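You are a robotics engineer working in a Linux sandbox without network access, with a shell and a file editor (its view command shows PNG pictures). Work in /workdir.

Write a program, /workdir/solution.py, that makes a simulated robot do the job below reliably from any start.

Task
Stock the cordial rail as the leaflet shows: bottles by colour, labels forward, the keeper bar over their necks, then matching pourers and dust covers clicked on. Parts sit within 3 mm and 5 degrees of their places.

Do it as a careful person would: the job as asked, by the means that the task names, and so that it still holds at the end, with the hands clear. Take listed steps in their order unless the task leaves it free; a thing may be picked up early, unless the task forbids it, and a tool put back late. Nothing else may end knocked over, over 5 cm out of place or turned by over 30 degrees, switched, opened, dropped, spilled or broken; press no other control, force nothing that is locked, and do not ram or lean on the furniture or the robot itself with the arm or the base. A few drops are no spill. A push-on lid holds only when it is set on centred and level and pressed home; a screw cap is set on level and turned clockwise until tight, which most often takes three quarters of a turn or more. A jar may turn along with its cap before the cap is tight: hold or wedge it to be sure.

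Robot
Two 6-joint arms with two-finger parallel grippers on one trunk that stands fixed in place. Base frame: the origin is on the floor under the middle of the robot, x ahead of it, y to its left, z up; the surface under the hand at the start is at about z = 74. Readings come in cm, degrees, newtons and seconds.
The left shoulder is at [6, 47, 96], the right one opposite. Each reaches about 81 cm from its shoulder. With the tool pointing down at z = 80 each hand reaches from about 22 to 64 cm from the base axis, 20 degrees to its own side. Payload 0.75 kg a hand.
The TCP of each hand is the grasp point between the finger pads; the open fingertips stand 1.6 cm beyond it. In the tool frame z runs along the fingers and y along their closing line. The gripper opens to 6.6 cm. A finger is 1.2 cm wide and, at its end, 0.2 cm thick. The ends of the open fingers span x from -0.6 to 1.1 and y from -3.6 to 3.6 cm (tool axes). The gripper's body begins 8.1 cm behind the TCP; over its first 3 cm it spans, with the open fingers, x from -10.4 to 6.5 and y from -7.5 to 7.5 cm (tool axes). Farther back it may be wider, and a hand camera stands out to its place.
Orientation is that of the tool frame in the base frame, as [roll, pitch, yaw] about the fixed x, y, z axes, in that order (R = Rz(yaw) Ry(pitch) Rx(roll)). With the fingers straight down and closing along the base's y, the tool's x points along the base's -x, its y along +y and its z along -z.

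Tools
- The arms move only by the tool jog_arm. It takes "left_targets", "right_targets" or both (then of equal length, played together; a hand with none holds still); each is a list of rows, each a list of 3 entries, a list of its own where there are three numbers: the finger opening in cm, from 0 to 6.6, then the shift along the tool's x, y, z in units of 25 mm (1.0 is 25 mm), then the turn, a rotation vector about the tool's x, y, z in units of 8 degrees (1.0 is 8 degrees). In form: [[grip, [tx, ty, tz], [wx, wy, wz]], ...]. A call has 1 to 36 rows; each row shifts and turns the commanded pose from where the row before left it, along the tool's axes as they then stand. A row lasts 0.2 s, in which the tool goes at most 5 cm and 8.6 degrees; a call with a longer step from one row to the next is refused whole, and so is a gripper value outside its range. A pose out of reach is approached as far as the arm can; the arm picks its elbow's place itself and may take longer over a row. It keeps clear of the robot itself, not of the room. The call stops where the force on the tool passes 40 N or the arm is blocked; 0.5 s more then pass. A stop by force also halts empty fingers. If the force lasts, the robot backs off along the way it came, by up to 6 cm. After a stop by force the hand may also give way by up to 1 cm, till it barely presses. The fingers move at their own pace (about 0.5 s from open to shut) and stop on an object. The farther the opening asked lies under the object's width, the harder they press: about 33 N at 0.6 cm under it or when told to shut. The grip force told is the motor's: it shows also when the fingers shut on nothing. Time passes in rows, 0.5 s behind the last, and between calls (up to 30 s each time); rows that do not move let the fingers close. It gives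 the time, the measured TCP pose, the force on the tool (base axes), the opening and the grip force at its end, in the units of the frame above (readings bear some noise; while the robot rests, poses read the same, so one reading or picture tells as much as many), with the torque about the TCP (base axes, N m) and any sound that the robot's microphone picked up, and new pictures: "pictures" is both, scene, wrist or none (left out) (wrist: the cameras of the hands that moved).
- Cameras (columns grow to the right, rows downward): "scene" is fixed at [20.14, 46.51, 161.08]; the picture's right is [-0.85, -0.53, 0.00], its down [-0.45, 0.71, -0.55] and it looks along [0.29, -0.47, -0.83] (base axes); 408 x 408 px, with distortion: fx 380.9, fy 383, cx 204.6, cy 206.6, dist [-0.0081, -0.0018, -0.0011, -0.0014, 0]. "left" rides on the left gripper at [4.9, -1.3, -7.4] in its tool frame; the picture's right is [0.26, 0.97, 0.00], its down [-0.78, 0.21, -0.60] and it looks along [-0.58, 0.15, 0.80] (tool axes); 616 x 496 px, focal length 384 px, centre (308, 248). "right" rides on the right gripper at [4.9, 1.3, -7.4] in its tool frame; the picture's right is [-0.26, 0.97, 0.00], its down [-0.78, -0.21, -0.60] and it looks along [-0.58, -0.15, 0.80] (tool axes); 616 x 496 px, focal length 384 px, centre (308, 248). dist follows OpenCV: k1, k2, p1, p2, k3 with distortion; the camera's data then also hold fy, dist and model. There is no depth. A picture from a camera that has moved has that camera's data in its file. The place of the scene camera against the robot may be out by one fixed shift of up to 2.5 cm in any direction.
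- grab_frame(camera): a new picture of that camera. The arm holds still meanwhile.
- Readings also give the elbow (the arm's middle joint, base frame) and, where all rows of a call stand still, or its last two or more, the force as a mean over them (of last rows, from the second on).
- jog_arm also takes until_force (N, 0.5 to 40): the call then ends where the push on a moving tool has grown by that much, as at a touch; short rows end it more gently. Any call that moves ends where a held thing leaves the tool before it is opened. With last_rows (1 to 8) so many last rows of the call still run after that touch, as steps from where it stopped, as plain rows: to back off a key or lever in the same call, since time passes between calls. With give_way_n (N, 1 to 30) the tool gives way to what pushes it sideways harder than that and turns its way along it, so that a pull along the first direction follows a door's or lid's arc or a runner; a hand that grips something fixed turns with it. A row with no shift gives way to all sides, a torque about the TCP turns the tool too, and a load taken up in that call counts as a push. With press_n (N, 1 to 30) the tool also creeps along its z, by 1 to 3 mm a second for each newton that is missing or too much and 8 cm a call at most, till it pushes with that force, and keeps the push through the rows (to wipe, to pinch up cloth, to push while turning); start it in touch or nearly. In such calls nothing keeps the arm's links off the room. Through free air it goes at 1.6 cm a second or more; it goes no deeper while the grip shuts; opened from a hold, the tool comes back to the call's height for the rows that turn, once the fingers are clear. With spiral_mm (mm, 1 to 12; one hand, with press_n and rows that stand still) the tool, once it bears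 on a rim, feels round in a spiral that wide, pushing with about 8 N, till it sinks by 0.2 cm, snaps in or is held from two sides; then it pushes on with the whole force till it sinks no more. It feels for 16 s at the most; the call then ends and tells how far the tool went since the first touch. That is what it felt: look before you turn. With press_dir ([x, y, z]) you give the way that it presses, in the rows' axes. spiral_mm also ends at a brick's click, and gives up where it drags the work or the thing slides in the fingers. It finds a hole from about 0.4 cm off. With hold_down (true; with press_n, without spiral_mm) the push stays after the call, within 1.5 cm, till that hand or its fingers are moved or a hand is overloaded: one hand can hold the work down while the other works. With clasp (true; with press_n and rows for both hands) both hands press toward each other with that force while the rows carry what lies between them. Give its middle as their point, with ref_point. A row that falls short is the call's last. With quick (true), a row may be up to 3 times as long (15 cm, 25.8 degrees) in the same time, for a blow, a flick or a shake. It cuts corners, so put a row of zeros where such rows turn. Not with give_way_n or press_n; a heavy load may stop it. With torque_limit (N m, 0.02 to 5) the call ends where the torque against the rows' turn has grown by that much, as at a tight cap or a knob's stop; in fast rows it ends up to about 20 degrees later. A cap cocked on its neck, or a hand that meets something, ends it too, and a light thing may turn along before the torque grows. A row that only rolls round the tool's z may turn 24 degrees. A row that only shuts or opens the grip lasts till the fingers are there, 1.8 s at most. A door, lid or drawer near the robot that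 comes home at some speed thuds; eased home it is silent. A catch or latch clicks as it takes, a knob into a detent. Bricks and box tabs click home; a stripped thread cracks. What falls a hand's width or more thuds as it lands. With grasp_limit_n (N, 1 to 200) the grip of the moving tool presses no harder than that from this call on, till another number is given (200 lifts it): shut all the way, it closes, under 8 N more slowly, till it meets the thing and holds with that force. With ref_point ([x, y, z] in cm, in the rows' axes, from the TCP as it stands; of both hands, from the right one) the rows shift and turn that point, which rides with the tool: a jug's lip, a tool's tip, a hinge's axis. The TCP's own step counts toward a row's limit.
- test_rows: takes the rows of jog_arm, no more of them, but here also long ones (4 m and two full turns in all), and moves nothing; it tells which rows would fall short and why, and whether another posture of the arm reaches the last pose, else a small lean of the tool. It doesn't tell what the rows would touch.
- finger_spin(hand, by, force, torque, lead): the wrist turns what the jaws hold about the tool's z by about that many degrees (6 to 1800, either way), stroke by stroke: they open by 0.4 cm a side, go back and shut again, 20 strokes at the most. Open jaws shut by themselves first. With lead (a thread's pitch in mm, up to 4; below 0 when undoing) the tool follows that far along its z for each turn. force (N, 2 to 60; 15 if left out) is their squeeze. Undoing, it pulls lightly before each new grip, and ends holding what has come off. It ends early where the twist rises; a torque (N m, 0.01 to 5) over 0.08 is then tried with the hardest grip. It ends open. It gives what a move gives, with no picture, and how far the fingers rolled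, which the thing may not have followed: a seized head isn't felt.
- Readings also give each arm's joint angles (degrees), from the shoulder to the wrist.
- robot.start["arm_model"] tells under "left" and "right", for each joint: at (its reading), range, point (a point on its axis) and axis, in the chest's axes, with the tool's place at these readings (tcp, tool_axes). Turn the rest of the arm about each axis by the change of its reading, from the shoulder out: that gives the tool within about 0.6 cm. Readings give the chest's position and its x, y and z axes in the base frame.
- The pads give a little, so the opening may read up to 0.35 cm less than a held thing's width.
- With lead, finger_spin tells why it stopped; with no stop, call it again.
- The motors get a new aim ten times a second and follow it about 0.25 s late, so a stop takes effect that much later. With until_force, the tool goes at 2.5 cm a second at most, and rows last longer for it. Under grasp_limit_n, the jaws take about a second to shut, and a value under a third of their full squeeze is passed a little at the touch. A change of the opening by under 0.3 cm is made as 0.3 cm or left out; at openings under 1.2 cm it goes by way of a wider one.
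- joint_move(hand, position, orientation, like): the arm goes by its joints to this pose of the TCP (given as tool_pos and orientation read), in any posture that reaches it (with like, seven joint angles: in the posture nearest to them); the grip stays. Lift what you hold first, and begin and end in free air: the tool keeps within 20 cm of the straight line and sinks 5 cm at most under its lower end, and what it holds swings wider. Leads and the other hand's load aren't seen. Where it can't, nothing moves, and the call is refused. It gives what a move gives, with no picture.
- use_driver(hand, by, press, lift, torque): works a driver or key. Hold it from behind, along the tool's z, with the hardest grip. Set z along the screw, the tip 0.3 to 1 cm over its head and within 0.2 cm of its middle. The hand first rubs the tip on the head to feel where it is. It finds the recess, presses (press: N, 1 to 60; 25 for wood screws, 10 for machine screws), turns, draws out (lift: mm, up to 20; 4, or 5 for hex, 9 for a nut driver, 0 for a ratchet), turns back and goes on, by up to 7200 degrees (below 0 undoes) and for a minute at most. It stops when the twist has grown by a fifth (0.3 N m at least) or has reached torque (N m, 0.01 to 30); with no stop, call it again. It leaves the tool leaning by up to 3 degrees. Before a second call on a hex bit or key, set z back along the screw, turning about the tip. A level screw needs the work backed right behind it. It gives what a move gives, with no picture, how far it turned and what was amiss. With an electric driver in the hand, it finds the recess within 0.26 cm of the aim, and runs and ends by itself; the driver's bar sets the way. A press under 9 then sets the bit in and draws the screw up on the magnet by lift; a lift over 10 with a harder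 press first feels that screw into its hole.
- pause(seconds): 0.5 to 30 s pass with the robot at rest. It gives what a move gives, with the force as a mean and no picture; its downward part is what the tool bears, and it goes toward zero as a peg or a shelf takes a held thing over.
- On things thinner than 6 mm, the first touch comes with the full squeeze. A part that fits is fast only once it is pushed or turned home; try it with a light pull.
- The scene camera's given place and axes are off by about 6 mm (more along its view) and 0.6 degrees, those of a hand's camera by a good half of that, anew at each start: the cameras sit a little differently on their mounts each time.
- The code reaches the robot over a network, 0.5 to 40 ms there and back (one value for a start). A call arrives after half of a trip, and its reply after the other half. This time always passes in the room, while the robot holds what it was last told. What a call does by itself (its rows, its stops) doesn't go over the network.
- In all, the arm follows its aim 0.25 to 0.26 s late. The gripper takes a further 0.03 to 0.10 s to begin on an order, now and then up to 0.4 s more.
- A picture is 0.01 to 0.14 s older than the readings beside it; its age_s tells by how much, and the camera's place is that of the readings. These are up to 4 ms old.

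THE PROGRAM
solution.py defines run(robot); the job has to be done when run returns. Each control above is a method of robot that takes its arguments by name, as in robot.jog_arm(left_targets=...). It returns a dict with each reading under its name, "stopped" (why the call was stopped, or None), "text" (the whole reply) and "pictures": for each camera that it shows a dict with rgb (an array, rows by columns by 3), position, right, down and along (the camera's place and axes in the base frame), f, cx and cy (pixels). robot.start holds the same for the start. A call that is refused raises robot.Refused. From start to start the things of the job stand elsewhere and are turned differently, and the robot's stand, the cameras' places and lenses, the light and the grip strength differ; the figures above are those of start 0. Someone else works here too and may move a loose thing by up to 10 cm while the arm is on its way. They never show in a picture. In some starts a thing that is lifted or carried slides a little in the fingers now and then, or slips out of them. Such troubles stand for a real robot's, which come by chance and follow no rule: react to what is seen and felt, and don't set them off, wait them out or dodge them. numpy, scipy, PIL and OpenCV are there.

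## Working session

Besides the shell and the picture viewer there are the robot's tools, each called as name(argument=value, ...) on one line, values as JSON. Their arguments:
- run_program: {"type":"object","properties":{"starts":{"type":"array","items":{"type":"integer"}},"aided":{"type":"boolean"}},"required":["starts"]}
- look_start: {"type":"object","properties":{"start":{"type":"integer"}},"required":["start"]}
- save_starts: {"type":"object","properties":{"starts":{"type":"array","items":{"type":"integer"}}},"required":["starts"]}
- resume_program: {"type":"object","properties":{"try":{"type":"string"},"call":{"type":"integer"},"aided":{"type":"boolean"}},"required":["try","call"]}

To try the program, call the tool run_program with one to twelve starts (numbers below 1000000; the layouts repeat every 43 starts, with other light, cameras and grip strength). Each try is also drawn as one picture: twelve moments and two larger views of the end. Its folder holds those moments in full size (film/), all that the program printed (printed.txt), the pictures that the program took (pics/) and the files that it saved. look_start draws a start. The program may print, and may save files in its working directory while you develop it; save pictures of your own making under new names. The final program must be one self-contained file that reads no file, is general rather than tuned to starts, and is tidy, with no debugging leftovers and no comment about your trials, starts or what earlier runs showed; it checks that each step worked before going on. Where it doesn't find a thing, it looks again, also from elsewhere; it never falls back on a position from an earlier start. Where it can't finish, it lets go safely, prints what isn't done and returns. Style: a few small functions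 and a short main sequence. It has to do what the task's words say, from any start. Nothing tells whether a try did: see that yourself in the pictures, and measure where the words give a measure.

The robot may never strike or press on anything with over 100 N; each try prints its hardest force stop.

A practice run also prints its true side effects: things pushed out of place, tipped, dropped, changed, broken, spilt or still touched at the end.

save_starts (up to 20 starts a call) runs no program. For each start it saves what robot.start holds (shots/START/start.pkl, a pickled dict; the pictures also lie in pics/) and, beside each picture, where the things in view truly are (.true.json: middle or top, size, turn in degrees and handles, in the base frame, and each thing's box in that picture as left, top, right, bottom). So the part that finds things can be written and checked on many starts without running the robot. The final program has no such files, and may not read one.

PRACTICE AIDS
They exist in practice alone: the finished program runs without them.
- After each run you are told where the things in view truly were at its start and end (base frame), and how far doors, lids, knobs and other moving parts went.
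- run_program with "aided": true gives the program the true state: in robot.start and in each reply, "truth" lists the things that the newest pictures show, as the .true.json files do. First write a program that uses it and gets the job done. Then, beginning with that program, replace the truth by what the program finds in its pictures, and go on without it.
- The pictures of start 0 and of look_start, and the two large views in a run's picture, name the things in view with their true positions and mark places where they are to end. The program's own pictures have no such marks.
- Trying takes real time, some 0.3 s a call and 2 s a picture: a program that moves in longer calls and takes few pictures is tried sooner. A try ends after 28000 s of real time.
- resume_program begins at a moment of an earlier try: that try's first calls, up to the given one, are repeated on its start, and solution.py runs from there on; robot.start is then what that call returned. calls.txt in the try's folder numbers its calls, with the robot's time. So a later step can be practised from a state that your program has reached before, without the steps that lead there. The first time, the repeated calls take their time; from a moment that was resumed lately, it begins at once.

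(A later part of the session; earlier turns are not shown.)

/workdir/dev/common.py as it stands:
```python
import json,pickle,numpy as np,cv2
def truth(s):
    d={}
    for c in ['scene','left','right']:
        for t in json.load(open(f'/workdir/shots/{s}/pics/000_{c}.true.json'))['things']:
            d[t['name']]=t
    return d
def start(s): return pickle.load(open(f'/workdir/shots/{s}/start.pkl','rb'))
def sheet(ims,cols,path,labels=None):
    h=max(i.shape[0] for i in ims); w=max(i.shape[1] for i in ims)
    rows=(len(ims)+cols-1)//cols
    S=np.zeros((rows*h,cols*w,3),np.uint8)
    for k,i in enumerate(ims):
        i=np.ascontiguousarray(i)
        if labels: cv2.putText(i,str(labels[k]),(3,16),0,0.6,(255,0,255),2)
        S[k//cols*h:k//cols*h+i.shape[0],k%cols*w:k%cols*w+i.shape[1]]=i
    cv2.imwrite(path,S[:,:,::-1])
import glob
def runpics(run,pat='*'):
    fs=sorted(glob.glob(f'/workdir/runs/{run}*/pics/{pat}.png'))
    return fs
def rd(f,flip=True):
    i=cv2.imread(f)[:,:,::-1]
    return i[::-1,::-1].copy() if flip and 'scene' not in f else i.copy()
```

```bash
cd /workdir && cut -c1-220 runs/034_start0/out.txt
```

```text
[349] blue pourer 6.109466671652648 right 0.5235005560974331 2.123500556097433 1.723500556097433 tilt 18 cam under at [-0.15  0.12  5.69] tilt 88 cam over at [0.62 0.43 1.95]
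[350] right grip calls 1 moved [-0.12 -0.08 -0.02] F [ 1.29  0.57 -0.27] w 2.13 miss [ 0.3   0.5  -0.38] [-0.21 -0.11 -0.06] 
[352] refit blue pourer True 78 0.93 turn [0.15 1.37 0.02] move [-0.05 -0.05  0.03]
[354] right line_up calls 2 moved [-0.34  0.59 -2.05] F [1.  1.5 2.4] w 2.13 miss [ 0.1   0.02 -0.21] [ 0.04  0.06 -0.02] 
[355] refit blue pourer True 76 0.9 turn [-0.03 -0.22 -0.  ] move [ 0.01  0.02 -0.04]
[359] right line_up calls 4 moved [-0.23  0.12 -0.6 ] F [-0.1  0.5  3.1] w 2.13 miss [-0.06 -0.08  0.32] [-0.03  0.03 -0.02] 
[360] right slide calls 1 moved [-0.64  0.53 -2.25] F [1.6 0.  2.7] w 2.13 miss [ 0.16 -0.11  0.52] [-0.13  0.03  0.01] 
[361] right grip calls 1 moved [-0.05 -0.01 -0.09] F [-3.13 -2.43  3.14] w 0.49 miss [-0.03  0.22  0.54] [-0.18  0.02 -0.08] 
[362] right slide calls 1 moved [-0.01 -0.01  0.13] F [ 1.8  1.  -4.7] w 0.49 miss [-0.15  0.14  0.25] [-0.01 -0.01 -0.17] 
[363] right slide calls 1 moved [0.07 0.05 0.63] F [ 3.3  1.5 -4.4] w 0.49 miss [ 0.08 -0.13  0.37] [0.05 0.04 0.06] 
[364] right slide calls 1 moved [-0.04  0.06  0.39] F [ 2.9  1.2 -4.7] w 0.49 miss [ 0.07 -0.16  0.24] [ 0.01  0.1  -0.05] 
[365] right slide calls 1 moved [-0.2  -0.08  0.8 ] F [ 1.  -1.  -4.6] w 0.49 miss [-0.13  0.27 -0.16] [-0.19  0.02 -0.06] 
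[366] right slide calls 1 moved [0.06 0.01 1.48] F [ 0.3  0.4 -4.1] w 0.49 miss [-0.33  0.5  -0.11] [-0.13  0.03 -0.08] 
[366] blue pourer [ 41.41 -19.24  81.67] yaw -5.2 tilt 1.8 truth ([41.1, -19.0, 81.7], -95.0, 2)
[366] SNAP lifted
[367] refit blue pourer True 66 0.96 turn [-0.96 -0.83  0.03] move [ 0.05 -0.05  0.04]
[367] blue pourer [ 41.42 -19.24  81.71] yaw -5.2 tilt 1.3 truth ([41.1, -19.0, 81.7], -95.0, 2)
[369] left grip calls 1 moved [0.07 0.12 0.52] F [ 1.47 -0.97  0.2 ] w 3.91 miss [-0.15 -0.62 -0.44] [0.08 0.13 0.52] 
[371] refit blue pourer True 83 0.88 turn [-0.13  0.25 -0.54] move [-0.   -0.04  0.03]
[375] left line_up calls 4 moved [ 0.19 -2.08 -0.8 ] F [-8.1  5.  -0.8] w 3.91 miss [-0.11 -0.07  0.13] [-0.04 -0.04 -0.04] 
[376] refit blue pourer True 81 0.89 turn [ 0.01 -0.01  0.07] move [-0.03  0.01  0.15]
[378] left line_up calls 2 moved [ 0.03 -0.54 -0.07] F [-6.3  5.4 -0.4] w 3.91 miss [ 0.06 -0.03 -0.01] [ 0.   -0.03 -0.07] 
[379] left slide calls 1 moved [ 0.1  -2.28 -0.78] F [-7.2  6.2 -0.6] w 3.91 miss [0.05 0.09 0.09] [ 0.01 -0.02 -0.1 ] 
[380] left grip calls 1 moved [ 0.06 -0.05  0.1 ] F [-7.39  6.39 -0.16] w 2.58 miss [-0.07  0.18  0.12] [ 0.07 -0.08  0.  ] 
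[382] right grip calls 1 moved [ 0.   -0.01  0.  ] F [1.61 3.55 0.97] w 1.71 miss [ 0.6  -0.31 -0.02] [-0.03  0.05  0.51] 
[383] right slide calls 1 moved [-0.37 -0.21  0.05] F [5.  9.1 0.5] w 1.71 miss [ 0.3   0.08 -0.23] [ 0.15 -0.07  0.14] 
[384] right slide calls 1 moved [-1.33 -0.13  0.7 ] F [4.  9.  0.9] w 1.71 miss [0.16 0.16 0.2 ] [-0.   -0.02 -0.06] 
[385] right slide calls 1 moved [-2.25 -0.24  1.83] F [3.9 8.4 1.1] w 1.71 miss [ 0.03  0.09 -0.15] [-0.05  0.07  0.07] 
[386] blue pourer [ 44.82  -0.69 105.84] yaw 73.3 tilt 70.9 truth ([44.6, -0.5, 106.0], -68.0, 71)
[386] SNAP taken
[387] refit blue pourer True 58 0.69 turn [-0.18  0.32 -0.3 ] move [-0.02  0.08  0.06]
[387] blue pourer [ 44.8   -0.59 105.92] yaw 72.7 tilt 70.6 truth ([44.6, -0.5, 106.0], -68.0, 71)
[390] left line_up calls 2 moved [ 0.25  0.67 -0.59] F [-6.2  2.2  2.9] w 2.55 miss [-0.19  0.63  0.29] [ 0.15  0.25 -0.03] seat [0.13 0.25 2.67]
[394] anchor 175 0.64 [-0.4  -0.83 -0.19  0.08  0.1   0.03] cam [46.95 -0.83 99.  ]
[394] anchor 431 0.66 [-0.37 -0.11 -0.06 -0.08 -0.11  0.19] cam [ 61.45  -7.84 101.41]
[394] refit blue bottle True 280 0.84 turn [ 0.56 -0.13  0.03] move [0.01 0.11 0.04]
[394] refit blue pourer True 134 0.77 turn [ 1.3   1.12 -0.02] move [ 0.08 -0.09  0.04]
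[400] left line_up calls 6 moved [-0.26 -0.19 -0.53] F [-5.3  3.3  3.5] w 2.55 miss [-0.1   0.28 -0.03] [ 0.02 -0.04  0.07] seat [ 0.01 -0.05  2.17]
[401] left slide calls 1 moved [ 0.04  0.   -0.23] F [-4.  2.  4.] w 2.55 miss [-0.32 -0.04  0.27] [ 0.06 -0.04  0.03] seat [ 0.06 -0.05  1.94]
[402] left slide calls 1 moved [-0.02 -0.09 -0.14] F [-6.1  2.6  2.7] w 2.55 miss [-0.25 -0.12  0.17] [ 0.04 -0.13  0.09] seat [ 0.05 -0.14  1.8 ]
[403] left slide calls 1 moved [ 0.07 -0.03 -0.24] F [-5.9  3.3  3.6] w 2.55 miss [-0.21  0.02  0.07] [ 0.11 -0.16  0.05] seat [ 0.11 -0.17  1.56]
[404] left slide calls 1 moved [-0.05 -0.02 -0.15] F [-5.8  1.3  3.3] w 2.55 miss [-0.22  0.01 -0.03] [ 0.06 -0.18  0.1 ] seat [ 0.06 -0.19  1.4 ]
[405] left slide calls 1 moved [-0.03  0.01 -0.18] F [-5.2  3.   4.6] w 2.55 miss [-0.23 -0.11 -0.03] [ 0.03 -0.17  0.12] seat [ 0.03 -0.18  1.22]
[406] left slide calls 1 moved [-0.02  0.   -0.33] F [-5.2  3.   4.1] w 2.55 miss [-0.2  -0.1  -0.13] [ 0.01 -0.17  0.09] seat [ 0.01 -0.18  0.89]
[407] left slide calls 1 moved [ 0.03  0.01 -0.3 ] F [-5.9  3.3  2.3] w 2.55 miss [-0.21 -0.1  -0.03] [ 0.04 -0.16  0.09] seat [ 0.04 -0.17  0.59]
[408] left slide calls 1 moved [-0.02  0.   -0.29] F [-5.2  3.2  3.7] w 2.58 miss [-0.21 -0.11 -0.03] [ 0.02 -0.16  0.1 ] seat [ 0.02 -0.17  0.3 ]
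[409] left slide calls 1 moved [ 0.06 -0.02 -0.14] F [-6.   3.5  5. ] w 2.58 miss [-0.39 -0.21 -0.03] [ 0.08 -0.18  0.26] seat [ 0.09 -0.19  0.16]
[410] left slide calls 1 moved [ 0.03 -0.02 -0.  ] F [-6.   4.1  7.3] w 2.58 miss [-0.66 -0.54 -0.02] [ 0.11 -0.2   0.56] seat [ 0.13 -0.22  0.17]
[411] left slide calls 1 moved [ 0.05 -0.05  0.03] F [-6.7  4.5  8.8] w 2.58 miss [-0.96 -0.83 -0.11] [ 0.16 -0.25  0.89] seat [ 0.19 -0.28  0.2 ]
[411] left sink calls 11 moved [ 0.14 -0.21 -1.98] F [-6.7  4.5  8.8] w 2.58 miss [-0.96 -0.83 -0.11] [ 0.16 -0.25  0.89] seat [ 0.19 -0.28  0.2 ]
[411] blue pourer [55.39 11.96 90.49] yaw 84.2 tilt 0.8 truth ([54.9, 12.4, 90.4], -2.0, 1)
[411] SNAP sunk
[412] blue pourer [55.39 11.96 90.49] yaw 84.2 tilt 0.8 truth ([54.9, 12.4, 90.4], -2.0, 1)
[412] SNAP felt
[413] left push calls 1 moved [ 0.1  -0.04 -0.01] F [-7.5  5.5 11.3] w 2.58 miss [-1.09 -1.17 -0.3 ] [ 0.26 -0.29  0.88] seat [ 0.3  -0.33  0.2 ]
[413] 9.79, -33.11, 109.19]
left joints allow a turn about the tool's z of: [200.0, -150.0]
chest position: [-0.03, 0.01, 95.98]
chest axes: [[1.0, 0.0, 0.0003], [0.0, 1.0, -0.0001], [-0.0003, 0.0001, 1.0]]
[414] blue pourer [55.48 11.92 90.49] yaw 84.0 tilt 1.2 truth ([55.0, 12.3, 90.4], -3.0, 1)
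[415] left push calls 1 moved [ 0.06 -0.08 -0.05] F [-7.9  6.  15.1] w 2.55 miss [-1.29 -1.57 -0.3 ] [ 0.33 -0.38  0.83] seat [ 0.37 -0.42  0.15]
[415] 
[416] blue pourer [55.53 11.85 90.44] yaw 84.0 tilt 1.6 truth ([55.1, 12.2, 90.4], -3.0, 2)
[417] left push calls 1 moved [ 0.05 -0.02 -0.01] F [-9.2  8.8 20.5] w 2.55 miss [-1.34 -1.69 -0.4 ] [ 0.38 -0.4   0.82] seat [ 0.42 -0.44  0.14]
[417] 
[418] blue pourer [55.58 11.83 90.43] yaw 83.9 tilt 1.7 truth ([55.1, 12.2, 90.4], -3.0, 2)
[419] !! None ['heard: snap']
[419] left push calls 1 moved [ 0.08  0.01 -0.11] F [-10.6   7.4  23. ] w 2.55 miss [-1.2  -1.91 -0.6 ] [ 0.46 -0.39  0.71] seat [ 0.51 -0.43  0.04]
[419] 
[420] blue pourer [55.65 11.83 90.33] yaw 83.7 tilt 1.9 truth ([55.3, 12.2, 90.3], -4.0, 2)
[421] left push calls 1 moved [ 0.02 -0.   -0.01] F [-10.7   8.5  27.5] w 2.55 miss [-1.13 -2.01 -0.8 ] [ 0.48 -0.39  0.7 ] seat [ 0.53 -0.43  0.03]
[421] 
[422] blue pourer [55.67 11.83 90.32] yaw 83.5 tilt 2.0 truth ([55.3, 12.2, 90.3], -4.0, 2)
[423] left push calls 1 moved [ 0.    0.01 -0.01] F [-11.3   9.8  30.8] w 2.55 miss [-1.05 -2.09 -0.9 ] [ 0.48 -0.38  0.69] seat [ 0.53 -0.42  0.02]
[423] 
[424] blue pourer [55.67 11.84 90.31] yaw 83.4 tilt 2.0 truth ([55.3, 12.2, 90.3], -4.0, 2)
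[424] real 130 cpu 6 pics 15
```

```bash
cd /workdir/dev && python3 - <<'EOF'
from common import truth
for s in range(43):
    T={}
    for k in range(s,46,43): T={**truth(k),**T}
    f=lambda n:(f"{T[n]['centre'][0]:.0f},{T[n]['centre'][1]:.0f},{T[n]['yaw']:.0f}" if n in T else '-')
    ly=[f"{n.split()[0][0]}{n.split()[1][0]}({t['centre'][0]:.0f},{t['centre'][1]:.0f},{t['centre'][2]:.1f},t{t['tilt']})" for n,t in T.items() if (n.endswith('pourer') or n.endswith('cover')) and t['tilt']>3]
    n=sum(n.endswith('pourer') or n.endswith('cover') for n in T)
    print(s,f('cordial rail'),'|',f('pourer board'),'|',f('bottle board'),{T[n]['yaw'] for n in T if n.endswith('cordial bottle')},n,' '.join(ly))
EOF
```

```text
0 47,8,27 | 44,-19,-95 | 47,36,-82 {-82.0} 8 gd(38,-24,75.5,t94) rd(66,-25,74.7,t93) yd(44,-25,75.5,t94)
1 57,12,108 | 50,-17,-90 | 50,42,-106 {-106.0} 8 gp(54,-20,76.1,t93) rp(35,-18,76.1,t93) rd(61,-22,75.5,t93) yp(64,-16,76.1,t93) yd(44,-21,75.5,t93)
2 52,7,39 | 50,-22,-90 | 49,33,-111 {-111.0} 8 gd(35,-24,75.2,t115) rd(64,-30,75.5,t94) yp(64,-22,76.1,t93) bd(57,-27,75.5,t93)
3 52,5,92 | 44,-22,-91 | 47,32,-96 {-96.0} 8 rp(30,-24,76.1,t93) rd(57,-28,75.5,t93) bd(49,-27,75.5,t93)
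4 49,13,-117 | 46,-15,-91 | 45,41,-79 {-79.0} 8 gd(36,-19,75.5,t93) rp(32,-12,76.1,t93) rd(62,-20,75.1,t78) yp(59,-16,76.1,t93) yd(41,-18,75.5,t93)
5 54,7,80 | 45,-21,-97 | - {-94.0} 8 gd(34,-24,75.5,t94) rp(30,-18,75.3,t93) rd(55,-29,75.5,t94)
6 52,18,171 | 48,-17,-82 | 51,34,-94 {-94.0} 8 gd(42,-22,75.5,t93) yp(68,-21,75.3,t93) yd(48,-23,75.5,t93) bd(53,-21,75.5,t93)
7 46,6,-166 | 47,-14,-96 | 44,41,-85 {-85.0} 8 gd(39,-20,75.5,t93) rp(35,-11,76.1,t93) yp(63,-19,75.3,t93) yd(46,-19,75.5,t93) bd(51,-21,75.5,t93)
8 50,12,-47 | 47,-19,-96 | - {-103.0} 8 rp(32,-22,76.1,t93) rd(58,-30,75.4,t70) yp(62,-25,76.1,t93) bp(45,-22,76.1,t93)
9 48,4,34 | 45,-22,-84 | - {-86.0} 8 gd(30,-26,75.2,t115) yd(43,-27,75.5,t93)
10 51,9,116 | 51,-20,-88 | 51,38,-77 {-77.0} 8 gd(40,-26,75.5,t93) rp(34,-14,75.9,t63) rd(58,-25,75.5,t93) yp(63,-18,76.1,t93) yd(44,-25,75.5,t93) bd(53,-24,75.5,t93)
11 46,6,35 | 45,-21,-88 | 45,35,-101 {-101.0} 8 rd(59,-32,74.7,t93) yp(58,-24,76.1,t93)
12 52,10,-108 | 48,-21,-89 | 43,37,-83 {-83.0} 8 rp(35,-20,76.1,t93) yp(66,-29,75.3,t93) bd(48,-25,75.5,t93)
13 52,12,96 | 46,-21,-93 | 45,38,-80 {-80.0} 8 gd(35,-23,75.5,t94) rp(28,-20,75.8,t66) rd(59,-29,75.5,t94) yd(40,-24,75.5,t94)
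14 46,9,-113 | 46,-19,-93 | 44,36,-97 {-97.0} 8 rp(31,-20,76.1,t93) rd(58,-25,75.5,t93)
15 49,13,-57 | 45,-17,-92 | 45,41,-97 {-97.0} 8 gd(31,-22,75.5,t94) rd(57,-25,75.5,t94) yp(70,-15,75.3,t93) yd(38,-22,75.5,t94) bd(45,-24,75.5,t94)
16 46,12,144 | 47,-22,-87 | - {-101.0} 8 rd(53,-32,74.7,t93) yp(61,-20,76.1,t93) bd(48,-25,75.5,t93)
17 46,1,150 | 43,-22,-94 | 46,34,-69 {-69.0} 8 rd(65,-30,74.7,t93) yp(59,-20,75.3,t93) bd(49,-27,75.5,t94)
18 52,9,24 | 50,-22,-89 | 50,35,-106 {-106.0} 8 gd(38,-26,75.5,t94) rd(63,-29,75.5,t94) yp(68,-19,75.3,t93) bd(56,-27,75.5,t94)
19 57,5,-90 | 52,-22,-85 | 52,36,-85 {-85.0} 8 gd(43,-27,75.5,t93) rd(61,-28,75.5,t94) yp(61,-25,76.1,t93) yd(51,-27,75.5,t93)
20 53,12,-71 | 47,-15,-96 | 47,39,-100 {-100.0} 8 rp(33,-12,76.1,t93) rd(60,-18,75.5,t93) bd(47,-19,75.5,t93)
21 52,14,138 | - | 51,39,-85 {-85.0} 8 gd(38,-26,75.5,t93) rd(67,-30,75.1,t110) yp(69,-25,75.3,t93) bd(55,-28,75.5,t94)
22 49,13,-88 | 43,-19,-93 | 42,39,-81 {-81.0} 8 rd(70,-29,74.7,t93) yp(61,-14,75.9,t63)
23 58,6,105 | 55,-21,-91 | - {-72.0} 8 rd(68,-24,75.5,t94)
24 47,17,-178 | 43,-13,-96 | 44,32,-86 {-86.0} 8 rd(54,-19,75.5,t94) yp(67,-28,75.3,t93) bd(45,-18,75.5,t94)
25 42,9,-37 | 41,-16,-91 | - {-69.0} 8 rp(30,-19,76.1,t93) rd(54,-22,75.5,t93) yp(48,-20,76.1,t93)
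26 42,16,-44 | 40,-12,-90 | 42,47,-87 {-87.0} 8 gd(34,-16,75.5,t93) rd(49,-23,74.7,t93) yp(58,-10,75.3,t93) bd(45,-15,75.5,t93)
27 50,5,91 | 46,-22,-90 | 42,37,-95 {-95.0} 8 rd(68,-28,74.7,t93) yp(53,-27,76.1,t93)
28 47,6,64 | 47,-22,-89 | 44,35,-77 {-77.0} 7 rd(55,-26,75.5,t94) yp(62,-22,75.8,t121) yd(41,-27,75.5,t93)
29 48,11,112 | 43,-19,-99 | 43,40,-73 {-73.0} 8 rd(55,-24,75.5,t94) yp(63,-25,75.3,t93) yd(37,-23,75.5,t94)
30 50,6,-90 | 46,-22,-94 | 46,37,-83 {-83.0} 8 gd(39,-26,75.5,t93) rp(33,-22,76.1,t93) rd(57,-31,75.5,t93) yp(60,-23,76.1,t93)
31 47,3,-24 | 44,-21,-92 | 45,36,-114 {-114.0} 8 rd(63,-24,74.7,t93) bd(47,-26,75.5,t94)
32 49,7,55 | 44,-21,-88 | - {-90.0} 8 rp(29,-26,75.3,t93) rd(59,-27,75.4,t96) yp(56,-25,76.1,t93) yd(43,-26,75.5,t93) bd(46,-26,75.5,t93)
33 41,5,77 | 40,-22,-90 | 41,35,-77 {-77.0} 8 rd(50,-25,75.5,t94) yp(60,-24,75.9,t63) yd(35,-28,75.5,t94)
34 53,3,-55 | 50,-22,-90 | - {-72.0} 8 gd(44,-28,75.5,t93) rd(59,-25,75.5,t93) yp(69,-25,75.3,t93) yd(50,-27,75.5,t93) bd(54,-26,75.5,t93)
35 52,9,29 | - | 49,35,-62 {-62.0} 8 gd(44,-25,75.5,t93) rp(37,-24,75.8,t121) rd(58,-30,75.5,t94) yp(61,-26,76.1,t93)
36 54,10,-72 | 51,-22,-95 | 52,35,-81 {-81.0} 8 gd(37,-25,75.5,t93) rd(62,-30,75.5,t93) yp(64,-25,76.1,t93) bd(56,-28,75.5,t93)
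37 49,22,41 | 46,-11,-92 | 44,46,-90 {-90.0} 8 gd(39,-16,75.5,t93) rp(33,-12,76.1,t93) rd(59,-19,75.5,t93) yp(61,-14,75.3,t93)
38 47,15,29 | 46,-14,-98 | 44,38,-101 {-101.0} 8 gd(40,-19,75.5,t93) rp(29,-14,75.3,t96) rd(56,-20,75.5,t93) bd(52,-19,75.5,t93)
39 52,10,163 | 50,-16,-89 | 48,39,-82 {-82.0} 8 gd(37,-21,75.5,t93) rp(37,-16,76.1,t93) rd(67,-24,74.7,t93) yp(65,-15,76.1,t93) bd(55,-20,75.5,t93)
40 48,11,34 | 46,-20,-79 | - {-80.0} 8 gd(34,-28,75.5,t94) yp(63,-19,75.3,t95)
41 52,5,-113 | 50,-22,-90 | - {-89.0} 8 gd(38,-28,75.5,t93) rp(38,-19,76.1,t93) rd(62,-31,75.4,t90) yd(50,-26,75.5,t93) bp(46,-25,76.1,t93)
42 46,-6,-5 | 45,-22,-88 | 46,35,-107 {-107.0} 8 rp(26,-26,75.3,t93) rd(60,-27,75.5,t96) yp(59,-20,76.1,t93)
```

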